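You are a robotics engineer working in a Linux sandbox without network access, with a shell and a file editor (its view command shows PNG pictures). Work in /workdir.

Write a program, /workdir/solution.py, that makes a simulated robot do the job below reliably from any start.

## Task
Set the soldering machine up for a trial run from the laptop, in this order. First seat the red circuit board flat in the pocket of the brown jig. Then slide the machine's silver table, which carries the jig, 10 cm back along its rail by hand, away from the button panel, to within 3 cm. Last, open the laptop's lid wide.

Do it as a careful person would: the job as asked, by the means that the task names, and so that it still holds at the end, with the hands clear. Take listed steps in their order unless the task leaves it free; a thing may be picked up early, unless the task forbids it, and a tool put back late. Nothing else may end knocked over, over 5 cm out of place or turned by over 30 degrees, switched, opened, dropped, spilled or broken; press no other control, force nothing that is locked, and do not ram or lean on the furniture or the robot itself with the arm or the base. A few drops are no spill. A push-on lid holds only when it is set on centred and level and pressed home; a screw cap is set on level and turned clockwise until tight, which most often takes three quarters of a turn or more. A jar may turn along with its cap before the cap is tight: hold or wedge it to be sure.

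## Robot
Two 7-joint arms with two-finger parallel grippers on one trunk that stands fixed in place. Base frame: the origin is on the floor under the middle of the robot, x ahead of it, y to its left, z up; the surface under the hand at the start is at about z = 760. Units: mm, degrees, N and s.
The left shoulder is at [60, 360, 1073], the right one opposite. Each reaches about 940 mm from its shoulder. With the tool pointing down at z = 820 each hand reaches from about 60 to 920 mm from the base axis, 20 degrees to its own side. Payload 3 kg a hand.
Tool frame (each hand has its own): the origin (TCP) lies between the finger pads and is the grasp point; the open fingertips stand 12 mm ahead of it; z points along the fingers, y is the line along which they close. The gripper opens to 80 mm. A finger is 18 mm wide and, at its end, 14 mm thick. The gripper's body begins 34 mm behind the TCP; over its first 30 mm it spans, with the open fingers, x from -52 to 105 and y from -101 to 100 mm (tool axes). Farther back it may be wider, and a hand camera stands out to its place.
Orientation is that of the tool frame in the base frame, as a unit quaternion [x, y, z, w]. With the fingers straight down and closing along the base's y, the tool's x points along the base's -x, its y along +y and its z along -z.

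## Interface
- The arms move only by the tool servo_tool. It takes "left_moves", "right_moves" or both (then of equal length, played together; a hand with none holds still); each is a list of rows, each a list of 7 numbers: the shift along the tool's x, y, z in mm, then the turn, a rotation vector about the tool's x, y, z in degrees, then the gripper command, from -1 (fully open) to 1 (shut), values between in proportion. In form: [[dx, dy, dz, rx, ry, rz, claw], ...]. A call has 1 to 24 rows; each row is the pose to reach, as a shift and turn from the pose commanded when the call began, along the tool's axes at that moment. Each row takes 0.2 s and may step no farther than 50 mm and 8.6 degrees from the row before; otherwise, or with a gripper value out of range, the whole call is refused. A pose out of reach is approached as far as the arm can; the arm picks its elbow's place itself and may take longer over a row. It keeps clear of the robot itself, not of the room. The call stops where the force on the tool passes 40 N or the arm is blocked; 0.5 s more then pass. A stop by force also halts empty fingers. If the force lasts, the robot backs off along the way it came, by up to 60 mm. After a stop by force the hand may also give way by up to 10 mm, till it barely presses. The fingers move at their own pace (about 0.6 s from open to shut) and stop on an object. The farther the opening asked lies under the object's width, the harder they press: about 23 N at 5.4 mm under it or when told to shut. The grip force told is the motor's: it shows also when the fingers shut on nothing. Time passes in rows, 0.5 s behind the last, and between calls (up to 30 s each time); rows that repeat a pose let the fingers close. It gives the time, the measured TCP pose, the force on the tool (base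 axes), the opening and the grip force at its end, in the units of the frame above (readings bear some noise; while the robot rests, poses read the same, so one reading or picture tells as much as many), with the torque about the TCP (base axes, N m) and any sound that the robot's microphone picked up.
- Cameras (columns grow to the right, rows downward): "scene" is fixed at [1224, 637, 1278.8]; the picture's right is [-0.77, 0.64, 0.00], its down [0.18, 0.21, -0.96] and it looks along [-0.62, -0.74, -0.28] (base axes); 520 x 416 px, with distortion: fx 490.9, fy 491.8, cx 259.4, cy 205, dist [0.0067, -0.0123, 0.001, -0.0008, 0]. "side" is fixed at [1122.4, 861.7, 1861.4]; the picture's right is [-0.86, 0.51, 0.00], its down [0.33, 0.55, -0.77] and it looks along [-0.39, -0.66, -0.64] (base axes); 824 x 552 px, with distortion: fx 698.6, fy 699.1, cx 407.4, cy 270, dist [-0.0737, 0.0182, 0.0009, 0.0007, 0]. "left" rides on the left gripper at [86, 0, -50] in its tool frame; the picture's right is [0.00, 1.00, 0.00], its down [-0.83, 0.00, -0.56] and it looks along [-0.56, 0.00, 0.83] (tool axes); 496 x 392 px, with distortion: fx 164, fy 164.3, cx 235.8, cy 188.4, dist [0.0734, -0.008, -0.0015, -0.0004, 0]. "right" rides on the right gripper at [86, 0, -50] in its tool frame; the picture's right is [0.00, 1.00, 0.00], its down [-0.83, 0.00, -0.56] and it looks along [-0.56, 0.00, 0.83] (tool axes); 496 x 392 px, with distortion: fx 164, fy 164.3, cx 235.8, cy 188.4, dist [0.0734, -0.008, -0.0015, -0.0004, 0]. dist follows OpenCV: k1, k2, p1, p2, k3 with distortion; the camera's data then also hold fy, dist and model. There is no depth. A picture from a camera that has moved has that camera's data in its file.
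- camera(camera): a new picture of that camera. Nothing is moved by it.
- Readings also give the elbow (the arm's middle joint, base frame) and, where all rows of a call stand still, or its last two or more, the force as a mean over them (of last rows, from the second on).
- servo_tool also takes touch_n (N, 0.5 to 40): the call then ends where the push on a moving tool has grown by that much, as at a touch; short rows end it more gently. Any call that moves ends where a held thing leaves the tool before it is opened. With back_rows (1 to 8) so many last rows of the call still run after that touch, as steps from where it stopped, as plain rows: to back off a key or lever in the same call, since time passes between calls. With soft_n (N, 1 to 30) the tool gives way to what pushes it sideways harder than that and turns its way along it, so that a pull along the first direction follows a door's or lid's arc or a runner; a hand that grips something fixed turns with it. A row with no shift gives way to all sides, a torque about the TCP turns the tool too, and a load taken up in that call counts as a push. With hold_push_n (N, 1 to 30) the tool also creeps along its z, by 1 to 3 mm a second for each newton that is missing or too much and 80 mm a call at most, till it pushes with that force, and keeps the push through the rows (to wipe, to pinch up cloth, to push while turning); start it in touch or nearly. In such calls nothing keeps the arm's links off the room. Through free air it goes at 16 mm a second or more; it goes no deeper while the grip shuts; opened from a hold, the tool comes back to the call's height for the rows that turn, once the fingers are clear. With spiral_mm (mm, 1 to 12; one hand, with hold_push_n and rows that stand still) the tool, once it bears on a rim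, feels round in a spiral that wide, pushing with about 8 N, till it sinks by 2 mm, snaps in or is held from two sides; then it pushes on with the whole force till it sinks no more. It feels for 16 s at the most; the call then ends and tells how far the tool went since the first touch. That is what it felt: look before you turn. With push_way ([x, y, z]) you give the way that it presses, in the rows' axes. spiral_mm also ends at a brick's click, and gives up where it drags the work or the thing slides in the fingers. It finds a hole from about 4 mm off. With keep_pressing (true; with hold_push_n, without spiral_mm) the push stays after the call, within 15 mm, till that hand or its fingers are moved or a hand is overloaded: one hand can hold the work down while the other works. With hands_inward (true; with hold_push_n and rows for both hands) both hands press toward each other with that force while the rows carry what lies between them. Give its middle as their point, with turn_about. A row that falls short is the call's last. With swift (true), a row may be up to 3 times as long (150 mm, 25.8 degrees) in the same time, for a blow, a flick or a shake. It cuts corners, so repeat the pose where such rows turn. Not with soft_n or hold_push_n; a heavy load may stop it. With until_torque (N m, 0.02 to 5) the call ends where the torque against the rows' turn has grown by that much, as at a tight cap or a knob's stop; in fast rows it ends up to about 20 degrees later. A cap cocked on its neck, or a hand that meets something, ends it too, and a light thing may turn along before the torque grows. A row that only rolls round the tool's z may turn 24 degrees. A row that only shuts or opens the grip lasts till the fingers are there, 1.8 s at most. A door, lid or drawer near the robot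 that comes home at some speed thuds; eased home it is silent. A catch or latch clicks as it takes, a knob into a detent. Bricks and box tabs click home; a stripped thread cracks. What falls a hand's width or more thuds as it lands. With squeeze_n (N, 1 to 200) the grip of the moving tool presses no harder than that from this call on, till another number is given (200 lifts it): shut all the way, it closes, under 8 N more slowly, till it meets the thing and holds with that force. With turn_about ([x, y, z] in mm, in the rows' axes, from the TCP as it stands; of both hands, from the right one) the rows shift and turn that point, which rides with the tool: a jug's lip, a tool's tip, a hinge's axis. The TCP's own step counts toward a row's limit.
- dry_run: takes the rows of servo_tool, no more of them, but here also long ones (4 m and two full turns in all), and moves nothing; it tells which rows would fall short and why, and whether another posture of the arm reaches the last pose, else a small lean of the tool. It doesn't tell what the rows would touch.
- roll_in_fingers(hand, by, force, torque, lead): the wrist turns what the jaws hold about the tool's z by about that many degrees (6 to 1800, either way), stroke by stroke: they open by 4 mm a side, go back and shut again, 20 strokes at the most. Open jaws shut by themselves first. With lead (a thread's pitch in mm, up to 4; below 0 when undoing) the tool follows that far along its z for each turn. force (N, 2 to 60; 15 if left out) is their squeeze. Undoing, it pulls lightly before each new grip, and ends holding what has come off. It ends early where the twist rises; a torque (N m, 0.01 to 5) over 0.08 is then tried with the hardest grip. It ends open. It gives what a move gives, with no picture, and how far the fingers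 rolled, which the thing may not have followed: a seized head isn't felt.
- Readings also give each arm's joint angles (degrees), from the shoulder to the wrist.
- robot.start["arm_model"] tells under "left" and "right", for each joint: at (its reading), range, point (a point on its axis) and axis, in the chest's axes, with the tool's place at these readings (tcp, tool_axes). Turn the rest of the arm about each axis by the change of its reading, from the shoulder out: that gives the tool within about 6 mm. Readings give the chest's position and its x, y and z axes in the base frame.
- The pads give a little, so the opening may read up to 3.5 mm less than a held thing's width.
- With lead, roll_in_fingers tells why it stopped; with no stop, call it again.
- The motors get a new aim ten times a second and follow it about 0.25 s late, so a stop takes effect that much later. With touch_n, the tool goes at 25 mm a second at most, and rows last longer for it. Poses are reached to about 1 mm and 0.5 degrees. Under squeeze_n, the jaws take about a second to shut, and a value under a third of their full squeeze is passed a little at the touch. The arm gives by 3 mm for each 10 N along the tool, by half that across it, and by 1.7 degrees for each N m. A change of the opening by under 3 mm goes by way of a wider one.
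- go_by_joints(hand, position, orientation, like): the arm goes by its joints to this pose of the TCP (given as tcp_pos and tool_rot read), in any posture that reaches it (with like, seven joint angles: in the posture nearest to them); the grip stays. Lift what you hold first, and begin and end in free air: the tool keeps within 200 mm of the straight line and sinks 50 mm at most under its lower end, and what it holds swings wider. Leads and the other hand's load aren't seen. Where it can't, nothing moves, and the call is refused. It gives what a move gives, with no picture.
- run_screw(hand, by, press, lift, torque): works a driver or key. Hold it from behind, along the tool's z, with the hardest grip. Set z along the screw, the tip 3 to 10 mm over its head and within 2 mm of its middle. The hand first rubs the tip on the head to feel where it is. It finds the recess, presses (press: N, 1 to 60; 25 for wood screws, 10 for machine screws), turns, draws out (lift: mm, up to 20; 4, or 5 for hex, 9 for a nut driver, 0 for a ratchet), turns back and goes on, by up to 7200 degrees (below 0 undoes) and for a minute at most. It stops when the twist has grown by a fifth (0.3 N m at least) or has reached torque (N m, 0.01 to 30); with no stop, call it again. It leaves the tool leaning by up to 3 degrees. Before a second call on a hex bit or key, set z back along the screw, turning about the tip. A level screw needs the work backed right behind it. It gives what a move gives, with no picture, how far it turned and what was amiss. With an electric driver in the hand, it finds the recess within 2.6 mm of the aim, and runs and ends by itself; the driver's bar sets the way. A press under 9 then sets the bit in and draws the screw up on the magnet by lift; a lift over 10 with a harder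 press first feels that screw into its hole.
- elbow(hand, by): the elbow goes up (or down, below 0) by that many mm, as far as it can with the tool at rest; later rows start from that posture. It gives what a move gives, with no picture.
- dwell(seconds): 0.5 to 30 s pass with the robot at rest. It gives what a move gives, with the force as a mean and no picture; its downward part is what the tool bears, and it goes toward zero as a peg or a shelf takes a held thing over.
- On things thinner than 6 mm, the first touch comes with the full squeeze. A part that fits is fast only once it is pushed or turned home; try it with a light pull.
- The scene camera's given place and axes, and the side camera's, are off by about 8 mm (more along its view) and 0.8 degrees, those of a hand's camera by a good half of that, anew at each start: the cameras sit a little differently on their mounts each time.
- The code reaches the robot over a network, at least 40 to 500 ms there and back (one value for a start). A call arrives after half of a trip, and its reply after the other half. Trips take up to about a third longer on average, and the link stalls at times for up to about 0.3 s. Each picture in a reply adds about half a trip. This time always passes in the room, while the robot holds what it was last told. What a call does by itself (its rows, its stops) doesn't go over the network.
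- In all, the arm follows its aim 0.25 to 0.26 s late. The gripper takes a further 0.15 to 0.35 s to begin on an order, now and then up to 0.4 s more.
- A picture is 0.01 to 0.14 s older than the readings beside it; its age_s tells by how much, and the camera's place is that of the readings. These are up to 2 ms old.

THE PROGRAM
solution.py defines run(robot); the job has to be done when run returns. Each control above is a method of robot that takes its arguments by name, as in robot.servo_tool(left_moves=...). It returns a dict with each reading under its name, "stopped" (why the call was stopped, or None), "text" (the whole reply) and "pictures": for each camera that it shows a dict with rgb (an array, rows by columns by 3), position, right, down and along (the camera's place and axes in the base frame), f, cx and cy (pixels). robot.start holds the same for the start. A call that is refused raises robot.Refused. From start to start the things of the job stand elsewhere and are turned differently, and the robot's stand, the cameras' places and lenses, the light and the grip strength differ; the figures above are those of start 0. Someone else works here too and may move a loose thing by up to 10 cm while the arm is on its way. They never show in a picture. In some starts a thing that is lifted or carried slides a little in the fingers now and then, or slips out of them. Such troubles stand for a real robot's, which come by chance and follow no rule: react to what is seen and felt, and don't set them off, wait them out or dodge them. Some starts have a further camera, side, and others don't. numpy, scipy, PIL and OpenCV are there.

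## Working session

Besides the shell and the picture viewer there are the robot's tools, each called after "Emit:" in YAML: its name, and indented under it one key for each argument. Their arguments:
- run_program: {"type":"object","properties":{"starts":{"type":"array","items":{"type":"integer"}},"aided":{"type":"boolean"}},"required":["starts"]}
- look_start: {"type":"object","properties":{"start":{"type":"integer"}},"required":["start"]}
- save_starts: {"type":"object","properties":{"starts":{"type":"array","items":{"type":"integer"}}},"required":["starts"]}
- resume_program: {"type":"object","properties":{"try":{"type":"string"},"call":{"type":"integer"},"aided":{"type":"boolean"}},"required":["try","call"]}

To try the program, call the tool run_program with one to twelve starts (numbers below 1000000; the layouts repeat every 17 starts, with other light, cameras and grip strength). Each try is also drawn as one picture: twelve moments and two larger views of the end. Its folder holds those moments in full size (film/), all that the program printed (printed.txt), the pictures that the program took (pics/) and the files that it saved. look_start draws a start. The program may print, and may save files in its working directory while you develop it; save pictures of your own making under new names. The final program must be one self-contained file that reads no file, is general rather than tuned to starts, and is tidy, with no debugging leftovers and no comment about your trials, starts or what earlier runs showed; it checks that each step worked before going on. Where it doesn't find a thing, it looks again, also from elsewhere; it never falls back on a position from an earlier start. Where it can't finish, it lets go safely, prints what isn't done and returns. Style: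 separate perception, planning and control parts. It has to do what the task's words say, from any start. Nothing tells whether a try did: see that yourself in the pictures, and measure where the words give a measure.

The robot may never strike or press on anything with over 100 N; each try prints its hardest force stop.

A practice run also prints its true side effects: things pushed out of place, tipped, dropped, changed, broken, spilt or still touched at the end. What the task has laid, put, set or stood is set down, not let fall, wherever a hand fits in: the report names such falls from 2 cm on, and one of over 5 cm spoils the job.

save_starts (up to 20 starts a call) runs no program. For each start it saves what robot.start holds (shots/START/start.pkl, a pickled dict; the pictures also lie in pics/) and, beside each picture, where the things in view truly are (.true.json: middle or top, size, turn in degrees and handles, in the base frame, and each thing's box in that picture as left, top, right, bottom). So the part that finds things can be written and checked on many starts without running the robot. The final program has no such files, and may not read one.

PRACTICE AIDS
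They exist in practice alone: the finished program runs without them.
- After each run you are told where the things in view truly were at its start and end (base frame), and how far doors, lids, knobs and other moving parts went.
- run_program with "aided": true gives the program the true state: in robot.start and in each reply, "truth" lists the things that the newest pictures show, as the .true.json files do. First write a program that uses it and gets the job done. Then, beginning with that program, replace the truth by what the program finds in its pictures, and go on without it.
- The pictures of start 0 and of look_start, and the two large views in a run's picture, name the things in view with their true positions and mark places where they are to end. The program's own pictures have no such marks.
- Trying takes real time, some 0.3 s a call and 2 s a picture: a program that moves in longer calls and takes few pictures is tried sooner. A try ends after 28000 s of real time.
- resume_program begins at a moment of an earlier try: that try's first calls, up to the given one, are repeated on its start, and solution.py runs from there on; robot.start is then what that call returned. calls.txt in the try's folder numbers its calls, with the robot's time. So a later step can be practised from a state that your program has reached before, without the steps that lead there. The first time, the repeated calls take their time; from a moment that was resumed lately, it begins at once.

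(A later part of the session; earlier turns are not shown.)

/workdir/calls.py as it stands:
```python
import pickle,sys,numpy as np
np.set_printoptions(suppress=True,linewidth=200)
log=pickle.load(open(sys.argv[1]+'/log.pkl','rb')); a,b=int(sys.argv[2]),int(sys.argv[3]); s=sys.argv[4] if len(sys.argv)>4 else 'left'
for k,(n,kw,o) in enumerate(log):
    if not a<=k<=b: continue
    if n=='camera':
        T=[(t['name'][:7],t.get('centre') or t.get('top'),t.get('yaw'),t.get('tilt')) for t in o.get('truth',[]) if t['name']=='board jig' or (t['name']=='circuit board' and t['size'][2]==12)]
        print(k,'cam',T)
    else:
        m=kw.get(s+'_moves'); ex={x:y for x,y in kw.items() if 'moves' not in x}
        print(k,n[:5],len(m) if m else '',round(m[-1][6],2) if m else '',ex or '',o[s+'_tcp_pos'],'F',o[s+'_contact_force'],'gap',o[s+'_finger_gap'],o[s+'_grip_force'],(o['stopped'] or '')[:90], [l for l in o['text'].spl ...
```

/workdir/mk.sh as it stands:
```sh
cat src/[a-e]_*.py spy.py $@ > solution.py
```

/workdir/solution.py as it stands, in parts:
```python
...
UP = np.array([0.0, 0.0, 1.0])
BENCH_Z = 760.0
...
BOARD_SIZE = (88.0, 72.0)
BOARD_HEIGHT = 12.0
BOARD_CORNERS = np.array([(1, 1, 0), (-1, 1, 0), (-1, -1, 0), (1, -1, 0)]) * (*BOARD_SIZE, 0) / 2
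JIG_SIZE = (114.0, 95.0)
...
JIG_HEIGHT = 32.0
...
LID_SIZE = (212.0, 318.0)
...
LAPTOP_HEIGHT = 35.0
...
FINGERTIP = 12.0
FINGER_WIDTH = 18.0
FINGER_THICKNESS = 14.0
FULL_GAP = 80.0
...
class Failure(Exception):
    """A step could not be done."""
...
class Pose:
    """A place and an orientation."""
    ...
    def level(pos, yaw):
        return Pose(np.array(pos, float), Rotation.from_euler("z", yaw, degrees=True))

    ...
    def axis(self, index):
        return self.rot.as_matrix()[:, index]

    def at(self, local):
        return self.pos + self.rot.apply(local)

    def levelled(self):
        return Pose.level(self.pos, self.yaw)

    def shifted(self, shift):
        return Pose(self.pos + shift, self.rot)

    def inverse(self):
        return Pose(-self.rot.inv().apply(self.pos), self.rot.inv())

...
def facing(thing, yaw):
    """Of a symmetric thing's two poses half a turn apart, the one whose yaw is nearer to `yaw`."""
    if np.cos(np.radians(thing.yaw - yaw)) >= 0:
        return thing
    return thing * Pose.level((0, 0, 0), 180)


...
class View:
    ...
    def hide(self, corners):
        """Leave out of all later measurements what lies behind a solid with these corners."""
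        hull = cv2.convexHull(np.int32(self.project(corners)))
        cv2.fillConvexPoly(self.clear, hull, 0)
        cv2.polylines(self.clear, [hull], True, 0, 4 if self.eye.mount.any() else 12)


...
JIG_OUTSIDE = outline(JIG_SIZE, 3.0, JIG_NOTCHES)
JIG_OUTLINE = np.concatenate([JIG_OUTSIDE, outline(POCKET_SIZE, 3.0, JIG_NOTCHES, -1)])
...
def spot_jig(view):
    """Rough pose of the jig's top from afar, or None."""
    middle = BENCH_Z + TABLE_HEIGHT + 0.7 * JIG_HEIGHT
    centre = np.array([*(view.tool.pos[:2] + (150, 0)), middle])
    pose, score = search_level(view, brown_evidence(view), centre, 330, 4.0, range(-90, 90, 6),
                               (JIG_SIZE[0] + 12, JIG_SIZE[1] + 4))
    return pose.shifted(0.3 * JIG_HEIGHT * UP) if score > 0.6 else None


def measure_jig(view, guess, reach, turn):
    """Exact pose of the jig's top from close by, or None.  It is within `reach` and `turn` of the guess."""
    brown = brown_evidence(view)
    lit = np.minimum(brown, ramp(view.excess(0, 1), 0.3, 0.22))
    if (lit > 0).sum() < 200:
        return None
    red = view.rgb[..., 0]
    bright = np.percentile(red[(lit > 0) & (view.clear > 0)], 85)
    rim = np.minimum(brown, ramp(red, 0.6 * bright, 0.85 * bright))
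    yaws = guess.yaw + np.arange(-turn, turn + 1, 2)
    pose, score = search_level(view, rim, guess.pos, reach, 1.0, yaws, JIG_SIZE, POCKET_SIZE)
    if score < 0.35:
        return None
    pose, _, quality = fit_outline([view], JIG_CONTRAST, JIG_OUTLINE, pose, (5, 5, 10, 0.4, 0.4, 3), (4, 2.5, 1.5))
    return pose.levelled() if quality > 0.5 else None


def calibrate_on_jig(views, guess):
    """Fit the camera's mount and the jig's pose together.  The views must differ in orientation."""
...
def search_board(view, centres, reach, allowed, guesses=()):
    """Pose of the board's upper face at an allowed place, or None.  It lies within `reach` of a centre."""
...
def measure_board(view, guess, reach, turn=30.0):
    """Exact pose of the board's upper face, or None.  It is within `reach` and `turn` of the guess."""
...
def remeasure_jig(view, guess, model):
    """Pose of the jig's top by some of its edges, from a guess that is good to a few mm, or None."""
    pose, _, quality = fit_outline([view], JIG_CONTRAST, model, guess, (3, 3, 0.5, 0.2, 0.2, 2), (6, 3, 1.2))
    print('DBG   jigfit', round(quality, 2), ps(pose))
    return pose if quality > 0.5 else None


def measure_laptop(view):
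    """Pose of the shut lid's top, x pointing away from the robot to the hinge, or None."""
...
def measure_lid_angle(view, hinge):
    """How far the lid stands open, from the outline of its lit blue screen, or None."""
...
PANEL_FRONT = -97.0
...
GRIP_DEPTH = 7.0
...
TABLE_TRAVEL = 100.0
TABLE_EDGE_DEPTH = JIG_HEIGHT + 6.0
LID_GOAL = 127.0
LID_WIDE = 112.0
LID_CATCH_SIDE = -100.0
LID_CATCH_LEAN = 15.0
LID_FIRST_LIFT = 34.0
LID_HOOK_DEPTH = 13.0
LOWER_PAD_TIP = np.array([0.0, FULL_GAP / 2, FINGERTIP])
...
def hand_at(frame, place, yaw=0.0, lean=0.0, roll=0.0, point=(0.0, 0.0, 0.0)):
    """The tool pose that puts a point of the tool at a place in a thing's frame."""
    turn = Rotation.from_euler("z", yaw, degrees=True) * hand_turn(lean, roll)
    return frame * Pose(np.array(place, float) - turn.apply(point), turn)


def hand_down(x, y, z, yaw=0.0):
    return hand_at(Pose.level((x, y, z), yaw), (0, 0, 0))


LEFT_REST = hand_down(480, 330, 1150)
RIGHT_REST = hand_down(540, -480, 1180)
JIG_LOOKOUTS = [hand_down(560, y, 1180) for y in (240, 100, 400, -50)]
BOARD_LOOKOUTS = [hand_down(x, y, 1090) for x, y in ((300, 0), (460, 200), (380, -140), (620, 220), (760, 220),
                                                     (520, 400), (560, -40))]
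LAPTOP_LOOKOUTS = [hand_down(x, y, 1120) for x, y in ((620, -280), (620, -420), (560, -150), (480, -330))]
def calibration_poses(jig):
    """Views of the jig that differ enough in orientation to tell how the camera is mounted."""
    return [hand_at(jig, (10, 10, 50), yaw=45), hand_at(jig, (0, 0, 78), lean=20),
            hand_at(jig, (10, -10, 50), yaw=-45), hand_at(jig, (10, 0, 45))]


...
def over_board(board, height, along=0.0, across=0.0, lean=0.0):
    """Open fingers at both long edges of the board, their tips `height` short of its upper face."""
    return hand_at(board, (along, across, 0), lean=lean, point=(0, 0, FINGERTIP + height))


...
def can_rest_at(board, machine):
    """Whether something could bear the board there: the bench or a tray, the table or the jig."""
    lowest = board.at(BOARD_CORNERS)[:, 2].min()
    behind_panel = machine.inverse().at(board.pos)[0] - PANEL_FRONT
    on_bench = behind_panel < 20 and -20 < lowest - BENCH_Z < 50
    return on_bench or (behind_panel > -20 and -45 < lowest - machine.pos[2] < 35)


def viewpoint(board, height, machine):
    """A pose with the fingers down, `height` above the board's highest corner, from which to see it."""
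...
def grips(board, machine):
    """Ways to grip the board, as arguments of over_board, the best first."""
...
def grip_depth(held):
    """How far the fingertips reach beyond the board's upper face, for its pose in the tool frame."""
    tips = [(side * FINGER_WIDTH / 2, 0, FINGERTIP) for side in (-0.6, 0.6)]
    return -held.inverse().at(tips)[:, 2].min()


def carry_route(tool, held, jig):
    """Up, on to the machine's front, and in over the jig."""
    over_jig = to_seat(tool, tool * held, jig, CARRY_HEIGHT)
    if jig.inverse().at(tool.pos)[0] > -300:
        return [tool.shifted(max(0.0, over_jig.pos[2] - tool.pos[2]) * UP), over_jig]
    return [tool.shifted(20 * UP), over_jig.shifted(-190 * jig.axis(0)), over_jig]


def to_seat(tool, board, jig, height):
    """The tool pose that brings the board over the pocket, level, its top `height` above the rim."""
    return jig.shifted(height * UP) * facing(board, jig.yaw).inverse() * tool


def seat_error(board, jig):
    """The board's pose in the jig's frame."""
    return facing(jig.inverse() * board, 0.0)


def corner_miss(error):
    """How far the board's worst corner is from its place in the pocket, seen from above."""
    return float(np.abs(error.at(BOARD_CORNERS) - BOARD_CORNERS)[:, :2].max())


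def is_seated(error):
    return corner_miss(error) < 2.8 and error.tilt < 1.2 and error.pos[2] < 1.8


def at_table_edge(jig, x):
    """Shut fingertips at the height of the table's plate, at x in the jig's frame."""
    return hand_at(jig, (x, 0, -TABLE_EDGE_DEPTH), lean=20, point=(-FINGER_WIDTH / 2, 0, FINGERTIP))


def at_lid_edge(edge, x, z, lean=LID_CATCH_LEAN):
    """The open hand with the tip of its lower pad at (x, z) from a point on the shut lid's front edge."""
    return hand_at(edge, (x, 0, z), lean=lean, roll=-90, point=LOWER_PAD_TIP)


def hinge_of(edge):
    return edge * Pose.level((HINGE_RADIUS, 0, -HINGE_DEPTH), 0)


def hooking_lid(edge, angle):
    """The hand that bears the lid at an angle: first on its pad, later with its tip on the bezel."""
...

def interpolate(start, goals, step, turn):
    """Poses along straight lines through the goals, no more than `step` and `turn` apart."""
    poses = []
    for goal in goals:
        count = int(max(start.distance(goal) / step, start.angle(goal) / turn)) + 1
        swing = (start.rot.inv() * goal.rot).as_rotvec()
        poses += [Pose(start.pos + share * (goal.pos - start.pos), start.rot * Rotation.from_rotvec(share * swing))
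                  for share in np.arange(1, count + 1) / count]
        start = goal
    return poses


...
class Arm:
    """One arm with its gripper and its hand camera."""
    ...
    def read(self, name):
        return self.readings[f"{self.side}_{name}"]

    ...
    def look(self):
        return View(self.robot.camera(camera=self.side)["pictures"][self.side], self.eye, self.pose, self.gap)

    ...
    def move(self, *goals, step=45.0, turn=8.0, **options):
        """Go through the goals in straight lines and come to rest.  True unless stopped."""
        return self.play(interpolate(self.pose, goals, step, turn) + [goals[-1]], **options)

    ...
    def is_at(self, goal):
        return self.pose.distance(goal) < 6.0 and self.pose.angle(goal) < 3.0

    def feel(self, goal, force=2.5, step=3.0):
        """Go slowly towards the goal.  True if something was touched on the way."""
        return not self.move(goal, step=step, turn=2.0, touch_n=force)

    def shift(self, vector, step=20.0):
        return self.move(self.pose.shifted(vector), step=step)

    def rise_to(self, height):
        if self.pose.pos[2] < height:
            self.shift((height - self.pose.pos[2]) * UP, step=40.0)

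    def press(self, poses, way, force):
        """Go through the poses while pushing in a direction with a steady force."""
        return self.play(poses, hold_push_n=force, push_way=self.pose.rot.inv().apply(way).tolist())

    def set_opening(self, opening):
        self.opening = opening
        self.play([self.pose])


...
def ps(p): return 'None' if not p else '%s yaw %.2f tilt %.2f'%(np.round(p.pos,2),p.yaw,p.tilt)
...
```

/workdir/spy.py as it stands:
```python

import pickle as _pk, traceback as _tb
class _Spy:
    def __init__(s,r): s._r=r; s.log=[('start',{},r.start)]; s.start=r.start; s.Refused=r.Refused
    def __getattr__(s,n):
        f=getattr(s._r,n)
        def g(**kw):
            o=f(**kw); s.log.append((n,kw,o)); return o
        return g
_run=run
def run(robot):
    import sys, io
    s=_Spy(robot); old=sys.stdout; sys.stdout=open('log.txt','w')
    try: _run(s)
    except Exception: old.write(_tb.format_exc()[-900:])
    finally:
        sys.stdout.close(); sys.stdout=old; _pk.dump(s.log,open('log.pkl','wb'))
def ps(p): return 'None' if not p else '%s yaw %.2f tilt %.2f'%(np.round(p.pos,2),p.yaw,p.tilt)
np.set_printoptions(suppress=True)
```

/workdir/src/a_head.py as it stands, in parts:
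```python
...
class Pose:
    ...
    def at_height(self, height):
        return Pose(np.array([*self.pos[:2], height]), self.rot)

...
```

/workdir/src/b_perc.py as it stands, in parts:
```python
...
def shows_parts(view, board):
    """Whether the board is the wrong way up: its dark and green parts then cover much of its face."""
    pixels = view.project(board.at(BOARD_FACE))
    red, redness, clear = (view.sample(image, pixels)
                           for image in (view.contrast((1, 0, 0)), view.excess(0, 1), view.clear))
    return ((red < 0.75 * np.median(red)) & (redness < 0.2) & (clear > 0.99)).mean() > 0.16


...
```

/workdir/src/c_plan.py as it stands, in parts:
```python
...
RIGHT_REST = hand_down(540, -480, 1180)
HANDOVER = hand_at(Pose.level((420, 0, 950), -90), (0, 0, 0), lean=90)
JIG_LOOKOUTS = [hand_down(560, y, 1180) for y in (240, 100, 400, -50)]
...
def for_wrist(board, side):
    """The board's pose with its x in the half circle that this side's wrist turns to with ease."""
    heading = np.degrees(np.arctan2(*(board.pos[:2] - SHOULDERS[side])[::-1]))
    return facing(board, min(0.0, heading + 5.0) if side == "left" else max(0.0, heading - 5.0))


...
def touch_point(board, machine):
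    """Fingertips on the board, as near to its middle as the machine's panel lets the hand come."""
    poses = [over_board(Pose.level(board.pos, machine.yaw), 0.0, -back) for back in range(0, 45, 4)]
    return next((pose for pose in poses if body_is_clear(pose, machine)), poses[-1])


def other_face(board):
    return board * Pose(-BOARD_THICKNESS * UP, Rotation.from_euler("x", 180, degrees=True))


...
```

```bash
cd /workdir; cat > src/e_job.py <<'E'


# ======================================================================================
# The job
# ======================================================================================

ATTEMPTS = 10


class BoardLost(Exception):
    """The board is not where it was, or not in the fingers: it has to be found anew."""


def holds_board(arm):
    return arm.opening < BOARD_SIZE[1] and abs(arm.gap - BOARD_SIZE[1]) < 5.0


def let_go(arm):
    """Open the hand, first setting down what it holds, and draw it clear."""
    if holds_board(arm):
        arm.feel(arm.pose.at_height(BENCH_Z), step=5.0)
    arm.set_opening(FULL_GAP)
    arm.move(arm.pose.backed(50), step=20.0)


def park(arm):
    if not arm.is_at(REST[arm.side]):
        arm.set_opening(FULL_GAP)
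        arm.travel(arm.pose.backed(70), REST[arm.side])


def find_jig(arm):
    """Find the jig, and calibrate the hand's camera on it."""
    for lookout in JIG_LOOKOUTS:
        arm.travel(lookout)
        jig = spot_jig(arm.look())
        if jig is None:
            continue
        arm.travel(hand_at(jig, (-10, 0, 100)))
        views = [arm.look()]
        jig = measure_jig(views[0], jig)
        if jig is not None:
            for pose in calibration_poses(jig):
                arm.travel(pose)
                views.append(arm.look())
            jig = calibrate_on_jig(views, jig)
        if jig is not None:
            print('DBG jig', ps(jig), arm.eye.mount.round(2))
            return jig
        arm.rise_to(lookout.pos[2])
    raise Failure("the jig was not found")


def find_board(arm, machine, lookouts):
    """Find the board and hover over it."""
    heights = (BENCH_Z, machine.pos[2] - JIG_HEIGHT, machine.pos[2])
    for lookout in lookouts:
        arm.rise_to(machine.pos[2] + 60)
        arm.travel(lookout)
        centres = [np.array([*lookout.pos[:2], height + BOARD_HEIGHT]) for height in heights]
        rough = search_board(arm.look(), centres, 440, lambda pose: can_rest_at(pose, machine))
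        print('DBG spot', ps(rough))
        board = rough and close_in_on_board(arm, rough, machine)
        if board:
            return board
    raise Failure("the red board was not found")


def close_in_on_board(arm, board, machine):
    """Come down over the board in stages, looking each time, until it lies still under the fingers."""
    far, near = 110.0, 22.0
    height = far
    for _ in range(8):
        board = for_wrist(board, arm.side)
        goal = viewpoint(board, height, machine)
        if np.linalg.norm((goal.pos - arm.pose.pos)[:2]) > 25 or goal.angle(arm.pose) > 20:
            arm.rise_to(goal.pos[2] + 30)
            arm.travel(goal.at_height(arm.pose.pos[2]))
        arm.travel(goal)
        seen = measure_board(arm.look(), board, 145, 180)
        seen = seen if seen and can_rest_at(seen, machine) else None
        print('DBG close', height, ps(seen))
        if seen and height == near and seen.distance(board) < 6 and seen.angle(board) < 4:
            return seen
        if not seen and height == far:
            break
        board, height = (seen, near) if seen else (board, far)
    return None


def drag_board(arm, contact, path):
    """Press both fingertips on the board at `contact`, and draw it along a path by friction."""
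    arm.set_opening(25.0)
    arm.travel(contact.shifted(18 * UP))
    arm.feel(contact.shifted(-5 * UP))
    rise = arm.pose.pos[2] - contact.pos[2]
    arm.press([pose.shifted(rise * UP) for pose in [contact] * 4 + path], -UP, 6.0)
    arm.shift(18 * UP)
    arm.set_opening(FULL_GAP)


def reach_round_board(arm, board, machine):
    """Bring the open fingers down on both sides of the board.  Gives the board's pose as seen then.

    If the panel, or a thing under one finger, bars every grip, the board is dragged away from it.
    """
    escape = (FREE_LANE - machine.inverse().at(board.pos)[0]) * machine.axis(0)
    for grip in grips(board, machine):
        above = over_board(board, 5.0, *grip)
        if arm.pose.angle(above) > 3 or arm.pose.distance(above) > 25:
            arm.feel(over_board(board, 25.0, *grip), step=5.0)
        if arm.feel(above, step=5.0) or arm.feel(above) or arm.feel(over_board(board, -GRIP_DEPTH, *grip)):
            arm.press([arm.pose] * 5, arm.pose.axis(2), 3.0)
        view = arm.look()
        seen = measure_board(view, board, 12)
        print('DBG down', np.round(grip), ps(seen), seen and round(grip_depth(arm.pose.inverse() * seen), 1), arm.read("torque"), arm.read("contact_force"), arm.pose.pos)
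        if seen is None or seen.distance(board) > 4:
            raise BoardLost
        if grip_depth(arm.pose.inverse() * seen) > (1.0 if shows_parts(view, seen) else 3.5):
            return seen
        escape = -25.0 * np.sign(board.axis(0) @ arm.read("torque")) * board.levelled().axis(1)
        arm.move(above)
    print('DBG free', escape)
    contact = touch_point(board, machine)
    arm.travel(contact.shifted(35 * UP))
    drag_board(arm, contact, glide(contact, contact.shifted(escape), 20))
    raise BoardLost


def carry(arm, *goals, step=40.0):
    arrived = holds_board(arm) and arm.move(*goals, step=step)
    if not holds_board(arm):
        raise BoardLost
    if not arrived:
        raise Failure(f"the board could not be carried: {arm.readings['stopped']}")


def board_in_hand(view, held):
    """The held board's pose in the tool frame, as the picture shows it now."""
    seen = measure_board(view, view.tool * held, 25)
    print('DBG held', ps(seen and view.tool.inverse() * seen))
    return view.tool.inverse() * seen if seen else held


def pick_board(arm, board, machine):
    """Grip the board by its long edges and lift it.

    Gives its pose in the tool frame, and whether it is the wrong way up.
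    """
    board = reach_round_board(arm, board, machine)
    held = arm.pose.inverse() * board
    arm.set_opening(0.0)
    carry(arm, arm.pose.shifted(30 * UP), step=15.0)
    view = arm.look()
    held = board_in_hand(view, held)
    return held, shows_parts(view, view.tool * held)


def turn_board_over(holder, other, held, place):
    """Pass the board to the other hand, which lays it on a free place of the bench, its other face up."""
    try:
        carry(holder, holder.pose.at_height(max(holder.pose.pos[2], HANDOVER.pos[2])), HANDOVER)
        board = other_face(holder.pose * board_in_hand(holder.look(), held))
        grip = second_grip(board, holder.pose)
        if other.travel(grip.backed(120), grip.backed(25)) and not other.feel(grip):
            other.set_opening(0.0)
        print('DBG hand', other.pose.distance(grip), other.gap, holder.gap, other.readings['stopped'])
        if holds_board(other):
            holder, other, held = other, holder, other.pose.inverse() * board
        park(other)
        laid = for_wrist(place, holder.side) * held.inverse()
        carry(holder, laid.at_height(HANDOVER.pos[2]), laid.shifted(15 * UP))
        let_go(holder)
    finally:
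        for arm in (other, holder):
            if not holds_board(arm):
                park(arm)


def sight_board_and_jig(arm, held, jig):
    """One picture tells how the board sits in the fingers and where the jig is behind it."""
    if not holds_board(arm):
        raise BoardLost
    view = arm.look()
    held = board_in_hand(view, held)
    view.hide((view.tool * held).at([corner - depth * UP for corner in BOARD_CORNERS for depth in (0, 6)]))
    seen = remeasure_jig(view, jig, JIG_OUTLINE)
    return held, seen.at_height(jig.pos[2]) if seen else jig


def lower_board(arm, jig, held):
    """Line the board up with the pocket while lowering it until the fingertips are at the rim, and let go."""
    held, jig = sight_board_and_jig(arm, held, jig)
    for clearance, tolerance in ((10.0, 1.2), (2.0, 0.55)):
        for _ in range(6):
            arm.feel(to_seat(arm.pose, arm.pose * held, jig, grip_depth(held) + clearance), force=4.0, step=4.0)
            held, jig = sight_board_and_jig(arm, held, jig)
            error = seat_error(arm.pose * held, jig)
            print('DBG lower', clearance, ps(error), round(corner_miss(error), 2), bool(arm.readings['stopped']))
            if corner_miss(error) < tolerance and error.pos[2] < grip_depth(held) + clearance + 1.0:
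                break
    arm.set_opening(BOARD_SIZE[1] + 3.5)
    arm.shift(15 * UP, step=8.0)
    arm.set_opening(FULL_GAP)
    return jig


def settle_board(arm, jig):
    """Look at the jig from above, and coax a board that hangs on its rim into the pocket.

    Gives the jig's pose, and whether the board lies flat in it.
    """
    for tries_left in (3, 2, 1, 0):
        arm.rise_to(jig.pos[2] + 35)
        arm.travel(hand_at(jig, (10, 0, 50)))
        view = arm.look()
        jig = remeasure_jig(view, jig, JIG_OUTSIDE) or measure_jig(view, jig) or jig
        board = measure_board(view, jig, 16)
        print('DBG seat', ps(board and seat_error(board, jig)))
        if not board or corner_miss(seat_error(board, jig)) > 10:
            break
        if is_seated(seat_error(board, jig)):
            return jig, True
        if tries_left:
            drag_board(arm, over_board(board, 0.0), coaxing_path(board, jig))
    return jig, False


def seat_board(arm, helper, machine):
    """Put the board into the pocket, fetching it anew whenever it is lost.  Gives the jig's pose."""
    jig, lookouts, first_place = machine, BOARD_LOOKOUTS, None
    for _ in range(ATTEMPTS):
        board = find_board(arm, machine, lookouts)
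        first_place = first_place or board.levelled().at_height(BENCH_Z + BOARD_HEIGHT)
        try:
            held, wrong_way_up = pick_board(arm, board, machine)
            if wrong_way_up:
                turn_board_over(arm, helper, held, first_place)
            else:
                carry(arm, *carry_route(arm.pose, held, jig))
                jig = lower_board(arm, jig, held)
        except BoardLost:
            print('DBG lost', arm.gap, arm.pose.pos)
            let_go(arm)
        lookouts = [hand_down(*arm.pose.pos[:2], 1060), *BOARD_LOOKOUTS]
        if machine.inverse().at(arm.pose.pos)[0] > PANEL_FRONT:
            jig, seated = settle_board(arm, jig)
            if seated:
                return jig
    raise Failure("the board would not go into the pocket")


def touch_table_edge(arm, jig):
    """Bring the shut fingers down in front of the table, and forward until they meet its edge."""
    arm.opening = 0.0
    for distance in (45, 70):
        before_edge = at_table_edge(jig, distance)
        arm.travel(before_edge.shifted(75 * UP))
        if not arm.feel(before_edge, step=5.0) and arm.feel(at_table_edge(jig, 5)):
            return
        arm.rise_to(before_edge.pos[2] + 75)
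    raise Failure("the table's edge was not felt")


def push_table(arm, jig, way):
    """Push the table back by its front edge.  Gives the pose at which the jig should be then."""
    touch_table_edge(arm, jig)
    start, back = arm.pose.pos, jig.axis(0)
    for _ in range(2):
        if not arm.shift((way - (arm.pose.pos - start) @ back) * back, step=6.0):
            break
    expected = jig.shifted(((arm.pose.pos - start) @ back) * back)
    arm.shift(-25 * back)
    arm.shift(80 * UP, step=40.0)
    arm.opening = FULL_GAP
    return expected


def refind_jig(arm, expected):
    """The jig's pose after a push, found by way of the board in it."""
    for place, reach in (((-5, 0, 60), 25), ((-50, 0, 130), 120)):
        arm.travel(hand_at(expected, place))
        view = arm.look()
        board = measure_board(view, expected, reach)
        jig = board and remeasure_jig(view, board.levelled().at_height(expected.pos[2]), JIG_OUTSIDE)
        if jig:
            return jig
    raise Failure("the jig was not found again after the push")


def slide_table(arm, start):
    """Slide the table back, measuring its way on the jig, and see that the board is still seated."""
    jig, travel = start, 0.0
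    for _ in range(4):
        jig = refind_jig(arm, push_table(arm, jig, TABLE_TRAVEL - travel))
        travel = start.inverse().at(jig.pos)[0]
        print('DBG way', travel)
        if travel > TABLE_TRAVEL - 8.0:
            break
    if abs(travel - TABLE_TRAVEL) > 25.0:
        raise Failure(f"the table went {travel:.0f} mm")
    if not settle_board(arm, jig)[1]:
        raise Failure("the board came out of its seat")


def find_laptop(arm):
    """Find the shut laptop.  Gives the point of its lid's front edge where the finger is to catch it."""
    for lookout in LAPTOP_LOOKOUTS:
        arm.travel(lookout)
        lid = measure_laptop(arm.look())
        if lid:
            arm.travel(hand_at(lid, (-LID_SIZE[0] / 2, 0, 215)))
            lid = measure_laptop(arm.look())
        if lid:
            print('DBG lid', ps(lid))
            return (lid * Pose.level((-LID_SIZE[0] / 2, LID_CATCH_SIDE, 0), 0)).at_height(BENCH_Z + LAPTOP_HEIGHT)
    raise Failure("the laptop was not found")


def feel_lid_edge(arm, edge):
    """Touch the lid's top and then its front face.  Gives the edge as felt, or None."""
    heel = LOWER_PAD_TIP + (0, FINGER_THICKNESS, 0)
    arm.travel(at_lid_edge(edge, 35, 90), at_lid_edge(edge, 35, 45))
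    if not arm.feel(at_lid_edge(edge, 35, -10), step=4.0):
        return None
    edge = edge.shifted(edge.inverse().at(arm.pose.at(heel))[2] * UP)
    in_front = at_lid_edge(edge, -28, -7)
    arm.move(at_lid_edge(edge, 30, 14), at_lid_edge(edge, -28, 14), step=20.0)
    if arm.feel(in_front, step=4.0) or arm.feel(in_front) or not arm.feel(at_lid_edge(edge, 22, -7)):
        return None
    print('DBG edge', ps(edge), edge.inverse().at(arm.pose.at(LOWER_PAD_TIP)))
    return edge.shifted((edge.inverse().at(arm.pose.at(LOWER_PAD_TIP))[0] + 0.8) * edge.axis(0))


def catch_lid(arm, edge, force):
    """Raise the lid a little with the pad pressed on its edge.  True if the finger then gets under it."""
    arm.press([arm.pose] * 6, edge.axis(0), force)
    arm.press(glide(arm.pose, arm.pose.shifted(LID_FIRST_LIFT * UP), 18), edge.axis(0), force)
    under = hooking_lid(edge, LID_CATCH_ANGLE)
    arm.shift(-20 * edge.axis(0), step=10.0)
    arm.move(under.shifted(-26 * edge.axis(0)), step=10.0, turn=4.0)
    if arm.feel(under, force=3.0):
        print('DBG blocked', edge.inverse().at(arm.pose.at(LOWER_PAD_TIP)))
        arm.shift(-20 * edge.axis(0))
        return False
    return True


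def swing_lid(arm, edge, start):
    """Follow the lid's arc from an angle to the goal, and draw the hand back."""
    arc = [hooking_lid(edge, angle) for angle in np.arange(start, LID_GOAL + 1, 2.0)]
    arm.move(*arc, step=15.0, turn=4.0)
    print('DBG arc', arm.pose.distance(arc[-1]), arm.readings['stopped'], arm.read('joint angles'))
    arm.move(arm.pose.backed(130), step=20.0)


def inspect_lid(arm, edge):
    """How far the lid stands open, or None if its screen is not seen."""
    hinge = hinge_of(edge) * Pose.level((0, -LID_CATCH_SIDE, 0), 0)
    for lookout in lid_lookouts(hinge):
        arm.travel(lookout)
        angle = measure_lid_angle(arm.look(), hinge)
        print('DBG angle', angle, ps(hinge))
        if angle:
            return angle
    return None


def open_laptop(arm):
    """Open the lid wide: from shut, or on from where an earlier swing has left it."""
    edge = angle = None
    for force in (9.0, 11.0, 13.0, 13.0):
        if angle:
            start = angle - 12.0
            arm.travel(hooking_lid(edge, start).backed(70))
            arm.feel(hooking_lid(edge, start), step=5.0)
        else:
            start = LID_CATCH_ANGLE
            edge = feel_lid_edge(arm, find_laptop(arm))
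            if not (edge and catch_lid(arm, edge, force)):
                arm.shift(120 * UP, step=30.0)
                continue
        swing_lid(arm, edge, start)
        angle = inspect_lid(arm, edge)
        if angle and angle >= LID_WIDE:
            return
    raise Failure("the lid would not open wide")


def run(robot):
    readings = dict(robot.start)
    left, right = Arm(robot, readings, "left"), Arm(robot, readings, "right")
    undone = ["seat the board", "slide the table back", "open the laptop"]
    try:
        right.travel(REST["right"])
        jig = seat_board(left, right, find_jig(left))
        undone.pop(0)
        slide_table(left, jig)
        undone.pop(0)
        park(left)
        open_laptop(right)
        print("Done: the board is seated, the table is slid back and the laptop is open.")
    except (Failure, robot.Refused) as reason:
        for arm in (left, right):
            let_go(arm)
        print(f"Not done: {', '.join(undone)} ({reason}).")
E
python3 - <<'E'
def sub(f,old,new):
    s=open(f).read(); assert s.count(old)==1,(f,old,s.count(old)); open(f,'w').write(s.replace(old,new))
def between(f,a,b,new):
    s=open(f).read(); i=s.index(a); j=s.index(b,i) if b else len(s); open(f,'w').write(s[:i]+new+s[j:])
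A,B,C,D,E=['src/'+n+'.py' for n in('a_head','b_perc','c_plan','d_ctrl','e_job')]
sub(A,'''    def inverse(self):''','''    def backed(self, distance):
        return self.shifted(-distance * self.axis(2))

    def inverse(self):''')
sub(B,'return pose.shifted(0.3 * JIG_HEIGHT * UP) if score > 0.6 else None','return facing(pose, 0.0).shifted(0.3 * JIG_HEIGHT * UP) if score > 0.6 else None')
sub(B,'    return pose if quality > 0.5 else None\n\n\ndef measure_laptop','    return pose.levelled() if quality > 0.5 else None\n\n\ndef measure_laptop')
sub(C,'''LEFT_REST = hand_down(480, 330, 1150)
RIGHT_REST = hand_down(540, -480, 1180)
''','''REST = {"left": hand_down(480, 330, 1150), "right": hand_down(540, -480, 1180)}
''')
sub(C,'(420, 0, 950)','(420, 0, 970)')
sub(C,'LID_CATCH_LEAN = 15.0\n','LID_CATCH_LEAN = 15.0\nLID_CATCH_ANGLE = 7.0\n')
sub(C,'''def to_seat(''','''def second_grip(board, first):
    """Where the other hand can grip the board beside the fingers of the first."""
    along = board.inverse().at(first.pos)[0]
    return over_board(board, -GRIP_DEPTH, along - np.copysign(FINGER_STAGGER, along))


def to_seat(''')
between(C,'def at_table_edge','def at_lid_edge','''def coaxing_path(board, jig):
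    """For fingertips on a board that hangs on the rim: over the pocket, and round in a small circle."""
    contact = over_board(board, 0.0)
    over = to_seat(contact, board, jig, seat_error(board, jig).pos[2])
    circle = [over.shifted(1.5 * np.array([np.cos(a), np.sin(a), 0])) for a in np.arange(9) * np.pi / 4]
    return glide(contact, over, 8) + circle + [over]


def at_table_edge(jig, distance):
    """Shut fingertips at the height of the table's plate, at a distance in front of the jig."""
    return hand_at(jig, (-JIG_SIZE[0] / 2 - distance, 0, -TABLE_EDGE_DEPTH), lean=20,
                   point=(-FINGER_WIDTH / 2, 0, FINGERTIP))


''')
between(C,'def interpolate(',None,'''def lid_lookouts(hinge):
    return [hand_at(hinge, (-170, -190, 160), yaw=35, lean=30), hand_at(hinge, (-170, 0, 270), lean=20)]


def glide(start, goal, count):
    """So many evenly spaced poses on the straight way to the goal."""
    swing = (start.rot.inv() * goal.rot).as_rotvec()
    return [Pose(start.pos + share * (goal.pos - start.pos), start.rot * Rotation.from_rotvec(share * swing))
            for share in np.arange(1, count + 1) / count]


def interpolate(start, goals, step, turn):
    """Poses along straight lines through the goals, no more than `step` and `turn` apart."""
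    poses = []
    for goal in goals:
        poses += glide(start, goal, int(max(start.distance(goal) / step, start.angle(goal) / turn)) + 1)
        start = goal
    return poses
''')
E
sh mk.sh; python3 -c "import solution"; python3 -m pyflakes solution.py 2>&1 | head
```

```text
python3.13: No module named pyflakes
```

```bash
cd /workdir; cat > stress2.py <<'E'

# ---- dev only: lay the board the wrong way up first
_seat=seat_board
def seat_board(arm,helper,machine):
    for _ in range(4):
        try:
            board=find_board(arm,machine,BOARD_LOOKOUTS)
            held,w=pick_board(arm,board,machine)
            turn_board_over(arm,helper,held,board.levelled()); break
        except BoardLost: print('DBG lost0'); let_go(arm)
    print('DBG ---- flipped')
    return _seat(arm,helper,machine)
E
sh mk.sh stress2.py
```

```text
(no output)
```

Emit:
run_program:
  starts: [100,101]
  aided: true

```text
start 100: the program ran to its end; ended at 344 s after 202 calls; force stops 1, the hardest at 40 N; side effects: none; picture: runs/012_start100/film.png
truly, at the start (base frame, mm): circuit board middle [240.0, 25.0, 766.0], turned 89.0 degrees; jig pocket top [780.0, 270.0, 960.0], turned -90.0 degrees; sliding table middle [853.0, 250.0, 929.0], slid to -0.0 (shut 0.0, open 380.0); laptop lid middle [802.0, -265.0, 791.0], turned to -0.0 degrees (shut 0.0, open 135.0); board jig middle [780.0, 270.0, 956.0], turned -90.0 degrees; blue in button middle [694.0, 237.0, 844.0], slid to -0.0 (shut 0.0, open 3.0); green cycle button middle [694.0, 212.0, 844.0], slid to -0.0 (shut 0.0, open 3.0); white out button middle [694.0, 237.0, 812.0], slid to -0.0 (shut 0.0, open 3.0); yellow reset button middle [694.0, 211.0, 812.0], slid to -0.0 (shut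 0.0, open 3.0); circuit board middle [435.0, 242.0, 769.0], turned -91.0 degrees; pen middle [550.0, 370.0, 765.0], turned -8.0 degrees; soldering station switch middle [689.0, 613.0, 964.0], turned to -12.0 degrees (shut -12.0, open 12.0)
truly, at the end (base frame, mm): circuit board middle [881.0, 271.0, 966.0], turned 90.0 degrees; jig pocket top [881.0, 270.0, 960.0], turned -90.0 degrees; sliding table middle [954.0, 250.0, 929.0], slid to 100.1 (shut 0.0, open 380.0); laptop lid middle [963.0, -324.0, 872.0], turned to 127.9 degrees (shut 0.0, open 135.0); enter key middle [789.0, -392.0, 785.0], slid to -0.0 (shut 0.0, open 2.0); barrel plug middle [809.0, -451.0, 773.0], turned -20.0 degrees; ink pad middle [535.0, -405.0, 766.0], turned -88.0 degrees; rubber stamp middle [515.0, -300.0, 794.0], turned -85.0 degrees; laptop middle [804.0, -265.0, 772.0], turned -110.0 degrees; charger lead middle [583.0, -607.0, 767.0]; board tester cord middle [591.0, -646.0, 767.0]; board tester plug middle [723.0, -705.0, 830.0], turned -90.0 degrees; tester lid middle [361.0, -460.0, 843.0], turned to -0.0 degrees (shut 0.0, open 105.0); job card middle [530.0, -160.0, 761.0], turned -93.0 degrees; board tester middle [365.0, -500.0, 803.0], turned -90.0 degrees; test button middle [343.0, -556.0, 813.0], slid to -0.0 (shut 0.0, open 3.0)
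truly, parts that move: sliding table slides from 0 (shut) to 380 (open) mm: -0 at the start, -0 to 100.1 on the way, 100.1 at the end; laptop lid turns from 0 (shut) to 135 (open) degrees: -0 at the start, -0 to 127.9 on the way, 127.9 at the end; blue in button slides from 0 (shut) to 3 (open) mm: -0 at the start, -0 to -0 on the way, -0 at the end; green cycle button slides from 0 (shut) to 3 (open) mm: -0 at the start, -0 to -0 on the way, -0 at the end; white out button slides from 0 (shut) to 3 (open) mm: -0 at the start, -0 to -0 on the way, -0 at the end; yellow reset button slides from 0 (shut) to 3 (open) mm: -0 at the start, -0 to -0 on the way, -0 at the end; soldering station switch turns from -12 (shut) to 12 (open) degrees: -12 at the start, -12 to -12 on the way, -12 at the end; tester lid turns from 0 (shut) to 105 (open) degrees: -0 at the start, -0 to -0 on the way, -0 at the end

start 101: the program ran to its end; ended at 280 s after 147 calls; force stops 1, the hardest at 40 N; side effects: none; picture: runs/012_start101/film.png
truly, at the start (base frame, mm): circuit board middle [293.0, -72.0, 766.0], turned -137.0 degrees; jig pocket top [780.0, 220.0, 960.0], turned -90.0 degrees; sliding table middle [853.0, 200.0, 929.0], slid to -0.0 (shut 0.0, open 380.0); laptop lid middle [802.0, -315.0, 791.0], turned to -0.0 degrees (shut 0.0, open 135.0); board jig middle [780.0, 220.0, 956.0], turned -90.0 degrees; green cycle button middle [694.0, 162.0, 844.0], slid to -0.0 (shut 0.0, open 3.0); blue in button middle [694.0, 187.0, 844.0], slid to -0.0 (shut 0.0, open 3.0); circuit board middle [535.0, 143.0, 769.0], turned -91.0 degrees; yellow reset button middle [694.0, 161.0, 812.0], slid to -0.0 (shut 0.0, open 3.0); white out button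 middle [694.0, 187.0, 812.0], slid to -0.0 (shut 0.0, open 3.0); rubber stamp middle [515.0, -350.0, 794.0], turned -85.0 degrees; blue board tray middle [535.0, 51.0, 766.0], turned -90.0 degrees; red emergency stop middle [681.0, -52.0, 822.0], slid to 0.0 (shut 0.0, open 6.0); job card middle [530.0, -210.0, 761.0], turned -93.0 degrees; pen middle [550.0, 320.0, 765.0], turned -8.0 degrees
truly, at the end (base frame, mm): circuit board middle [881.0, 219.0, 966.0], turned -90.0 degrees; jig pocket top [880.0, 220.0, 960.0], turned -90.0 degrees; sliding table middle [953.0, 200.0, 929.0], slid to 99.6 (shut 0.0, open 380.0); laptop lid middle [963.0, -374.0, 873.0], turned to 127.5 degrees (shut 0.0, open 135.0); enter key middle [789.0, -442.0, 785.0], slid to -0.0 (shut 0.0, open 2.0); barrel plug middle [809.0, -501.0, 773.0], turned -20.0 degrees; ink pad middle [535.0, -455.0, 766.0], turned -88.0 degrees; rubber stamp middle [515.0, -350.0, 794.0], turned -85.0 degrees; laptop middle [804.0, -315.0, 772.0], turned -110.0 degrees; charger lead middle [583.0, -657.0, 767.0]; board tester cord middle [591.0, -696.0, 767.0]; board tester plug middle [723.0, -755.0, 830.0], turned -90.0 degrees; tester lid middle [361.0, -510.0, 843.0], turned to -0.0 degrees (shut 0.0, open 105.0); job card middle [530.0, -210.0, 761.0], turned -93.0 degrees; board tester middle [365.0, -550.0, 803.0], turned -90.0 degrees; test button middle [343.0, -606.0, 813.0], slid to -0.0 (shut 0.0, open 3.0)
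truly, parts that move: sliding table slides from 0 (shut) to 380 (open) mm: -0 at the start, -0 to 99.6 on the way, 99.6 at the end; laptop lid turns from 0 (shut) to 135 (open) degrees: -0 at the start, -0 to 127.5 on the way, 127.5 at the end; green cycle button slides from 0 (shut) to 3 (open) mm: -0 at the start, -0 to -0 on the way, -0 at the end; blue in button slides from 0 (shut) to 3 (open) mm: -0 at the start, -0 to -0 on the way, -0 at the end; yellow reset button slides from 0 (shut) to 3 (open) mm: -0 at the start, -0 to -0 on the way, -0 at the end; white out button slides from 0 (shut) to 3 (open) mm: -0 at the start, -0 to -0 on the way, -0 at the end; red emergency stop slides from 0 (shut) to 6 (open) mm: 0 at the start, 0 to 0 on the way, 0 at the end; tester lid turns from 0 (shut) to 105 (open) degrees: -0 at the start, -0 to -0 on the way, -0 at the end
```

```bash
cd /workdir; grep -v "DBG   " runs/012_start101/log.txt | cut -c1-190; python3 calls.py runs/012_start101 26 90 | cut -c1-220 | grep -v cam
```

```text
DBG jig [780.44 219.92 971.54] yaw 0.10 tilt 0.00 [-0.16  0.23 -0.04 -5.03 -0.52 -7.02]
DBG spot [291.54 -70.87 778.9 ] yaw 133.23 tilt 0.36
DBG close 110.0 [291.75 -70.68 774.9 ] yaw -46.71 tilt 0.97
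DBG close 22.0 [292.26 -70.94 772.42] yaw -46.76 tilt 0.41
DBG down [0. 0. 0.] [292.71 -71.17 772.07] yaw -46.67 tilt 0.29 7.1 [0.0, 0.02, -0.07] [0.0, -0.3, 0.2] [292.8 -71.5 777. ]
DBG held [0.44 0.25 5.4 ] yaw 179.99 tilt 0.27
DBG held [-0.02  0.17  6.44] yaw -179.94 tilt 0.15
DBG hand 1.6037436085556713 70.8 71.1 None
DBG ---- flipped
DBG spot [289.5  -68.38 775.54] yaw 132.89 tilt 4.51
DBG close 110.0 [290.42 -68.43 767.53] yaw -47.11 tilt 2.09
DBG close 22.0 [291.05 -68.64 764.64] yaw -47.09 tilt 1.37
DBG down [0. 0. 0.] [291.11 -68.88 764.09] yaw -47.60 tilt 1.93 2.6 [0.12, -0.08, 0.0] [-0.5, 0.6, 3.5] [291.9 -69.2 773.5]
DBG held [ 0.44 -0.29  8.42] yaw -179.96 tilt 1.22
DBG held None
DBG hand 2.5564920478753344 70.8 70.8 None
DBG spot None
DBG spot [290.07 -65.48 777.88] yaw -46.83 tilt 0.71
DBG close 110.0 [289.8  -65.31 774.57] yaw -47.02 tilt 0.70
DBG close 22.0 [290.15 -65.36 772.18] yaw -46.92 tilt 0.23
DBG down [0. 0. 0.] [290.53 -65.76 771.91] yaw -46.87 tilt 0.32 6.3 [-0.03, -0.01, 0.0] [0.3, 0.5, 0.8] [290.8 -64.7 777.6]
DBG held [-0.7   0.01  5.91] yaw 179.92 tilt 0.17
DBG held [-1.76  0.27  6.82] yaw 179.93 tilt 0.27
DBG held [-1.09 -0.08  6.03] yaw 179.96 tilt 0.27
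DBG lower 10.0 [-4.25  0.28 14.33] yaw -0.22 tilt 0.15 4.39 False
DBG held [-1.2   0.45  5.6 ] yaw 179.92 tilt 0.26
DBG lower 10.0 [ 0.24  0.76 15.36] yaw 0.27 tilt 0.52 0.97 False
DBG held [-1.22 -0.01  6.31] yaw -179.99 tilt 0.20
DBG lower 2.0 [0.09 0.07 8.56] yaw -0.27 tilt 0.26 0.28 False
DBG seat [0.05 0.01 2.01] yaw -0.19 tilt 2.08
DBG seat [-0.49 -0.98  0.49] yaw -0.19 tilt 0.42
DBG way 100.34555969401049
DBG seat [-1.62 -1.11  1.08] yaw -0.04 tilt 0.82
DBG lid [ 813.04 -321.71  787.1 ] yaw -20.38 tilt 0.00
DBG edge [ 678.85 -378.53  796.35] yaw -20.38 tilt 0.00 [-4.74757816 -0.51171385 -7.0048475 ]
DBG arc 0.6588530834896118 None [-2.8, 69.3, -15.4, 45.5, -25.9, 7.7, -46.1]
DBG angle 129 [ 900.73 -354.29  791.35] yaw -20.38 tilt 0.00
Done: the board is seated, the table is slid back and the laptop is open.
26 servo 1 1.0  [292.8, -71.4, 777.2] F [-1.0, 1.2, 0.1] gap 71.1 28.9  
27 servo 4 1.0  [291.8, -70.3, 807.1] F [0.0, 0.0, -0.3] gap 71.1 29.0  
29 servo 19 1.0  [420.8, 0.9, 970.0] F [0.1, -0.6, -0.2] gap 71.1 29.3  
31 servo    [420.5, 1.0, 970.0] F [-0.3, -0.1, -0.3] gap 71.1 29.0  
32 servo   {'touch_n': 2.5} [420.6, 0.8, 970.0] F [-0.1, -0.7, -0.5] gap 71.1 28.9  
33 servo    [421.7, 0.7, 969.9] F [3.2, -0.2, -1.1] gap 71.1 29.0  
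34 servo 1 -1.0  [420.4, 1.2, 969.9] F [-0.7, -0.1, 0.8] gap 80.4 0.0  
35 servo 18 -1.0  [482.4, 328.4, 1150.7] F [0.2, 1.1, 0.2] gap 80.4 0.0  
36 servo    [482.2, 328.0, 1150.7] F [0.6, 0.4, 0.1] gap 80.4 0.0  
37 servo   {'touch_n': 2.5} [482.2, 328.0, 1150.7] F [-0.4, -0.1, 1.2] gap 80.4 0.1 stopped in row 6 (right hand): the force on the tool passed its limit at 40 N (the reading 
38 servo    [482.2, 327.9, 1150.7] F [-0.7, -0.1, 1.0] gap 80.4 0.0  
39 servo    [482.2, 327.7, 1150.7] F [0.6, 0.3, -0.5] gap 80.4 0.0  
40 servo    [482.2, 327.7, 1150.7] F [0.7, 0.0, -1.3] gap 80.4 0.0  
41 servo    [482.4, 327.6, 1150.7] F [0.3, 1.2, -0.2] gap 80.4 0.0  
42 servo 10 -1.0  [298.5, 1.3, 1087.8] F [1.0, -0.1, -1.0] gap 80.4 0.0  
44 servo 7 -1.0  [289.9, -69.8, 1090.6] F [0.4, 0.1, -0.7] gap 80.4 0.1  
45 servo 6 -1.0  [291.3, -67.8, 899.9] F [0.5, 0.3, -0.3] gap 80.4 0.1  
47 servo 4 -1.0  [288.4, -68.7, 805.5] F [-0.2, -0.2, -1.5] gap 80.4 0.0  
49 servo 6 -1.0 {'touch_n': 2.5} [292.8, -69.4, 780.2] F [0.3, -0.2, -0.2] gap 80.4 0.0  
50 servo 2 -1.0 {'touch_n': 2.5} [290.9, -67.7, 781.3] F [-0.1, 0.5, -0.2] gap 80.4 0.0  
51 servo 5 -1.0 {'touch_n': 2.5} [291.9, -69.1, 773.7] F [0.1, -0.4, -0.1] gap 80.4 0.1 stopped in row 5 (left hand): the force on the tool changed by as much as was asked; the c 
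52 servo 5 -1.0 {'hold_push_n': 3.0, 'push_way': [-1.5234223125003377e-18, -5.001030205534129e-18, 1.0]} [291.9, -69.2, 773.5] F [-0.5, 0.6, 3.5] gap 80.3 0.2  
54 servo 1 1.0  [292.0, -68.9, 773.3] F [0.6, 1.7, 3.8] gap 70.8 29.0  
55 servo 4 1.0  [292.5, -68.0, 803.0] F [0.2, -0.3, -1.9] gap 70.8 28.9  
57 servo 19 1.0  [419.4, -0.9, 971.3] F [0.1, -0.3, -1.0] gap 70.8 29.0  
59 servo    [419.2, -0.9, 971.1] F [0.2, 0.3, 0.1] gap 70.8 28.6  
60 servo   {'touch_n': 2.5} [419.2, -1.0, 971.1] F [0.0, 0.4, -0.1] gap 70.8 29.2  
61 servo    [420.5, -0.7, 971.1] F [2.8, 0.1, -0.8] gap 70.8 29.2  
62 servo 1 -1.0  [419.5, -1.6, 971.3] F [-0.4, -0.4, 0.0] gap 80.1 0.2  
63 servo 18 -1.0  [481.1, 330.2, 1148.5] F [0.6, -0.6, -0.4] gap 80.1 0.1  
64 servo    [481.1, 330.0, 1148.4] F [-0.5, 0.0, -0.6] gap 80.1 0.0  
65 servo   {'touch_n': 2.5} [481.0, 329.8, 1148.4] F [0.4, 0.0, 0.7] gap 80.1 0.2 stopped in row 6 (right hand): the force on the tool changed by as much as was asked; the  
66 servo    [481.0, 329.8, 1148.4] F [0.0, 0.1, 0.4] gap 80.1 0.0  
67 servo    [481.1, 329.8, 1148.4] F [0.6, 0.3, -0.8] gap 80.1 0.0  
68 servo    [481.0, 329.8, 1148.4] F [0.6, -0.7, 0.1] gap 80.1 0.0  
69 servo    [480.8, 329.5, 1148.5] F [-0.8, -0.2, -0.3] gap 80.1 0.1  
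70 servo 3 -1.0  [480.9, 328.2, 1058.7] F [0.1, -0.2, 0.0] gap 80.1 0.1  
72 servo 10 -1.0  [300.7, 1.0, 1090.1] F [0.7, -0.4, 0.0] gap 80.1 0.0  
74 servo 7 -1.0  [290.7, -64.4, 1089.6] F [0.0, -0.2, -0.4] gap 80.1 0.0  
75 servo 6 -1.0  [290.2, -67.4, 900.8] F [-1.6, -0.5, -0.1] gap 80.1 0.1  
77 servo 4 -1.0  [288.0, -63.2, 808.6] F [-0.6, 0.5, 0.6] gap 80.1 0.1  
79 servo 5 -1.0 {'touch_n': 2.5} [290.3, -66.0, 789.6] F [0.3, -0.1, 0.4] gap 80.1 0.0  
80 servo 2 -1.0 {'touch_n': 2.5} [290.1, -66.1, 788.8] F [0.3, 0.1, 0.2] gap 80.1 0.1  
81 servo 5 -1.0 {'touch_n': 2.5} [290.8, -64.7, 777.6] F [0.3, 0.5, 0.8] gap 80.1 0.0  
83 servo 1 1.0  [290.7, -64.7, 777.6] F [-0.2, 0.2, 0.8] gap 71.0 29.0  
84 servo 4 1.0  [289.8, -64.2, 806.7] F [-0.1, -0.2, -0.3] gap 71.0 29.3  
86 servo 24 1.0  [783.7, 218.8, 1015.6] F [0.6, -0.4, 0.0] gap 71.0 29.0  
88 servo 7 1.0 {'touch_n': 4.0} [775.3, 220.5, 991.9] F [0.6, 0.3, 0.4] gap 71.0 28.8  
90 servo 3 1.0 {'touch_n': 4.0} [779.7, 220.5, 992.5] F [0.0, 0.0, -0.9] gap 71.0 29.1  
```

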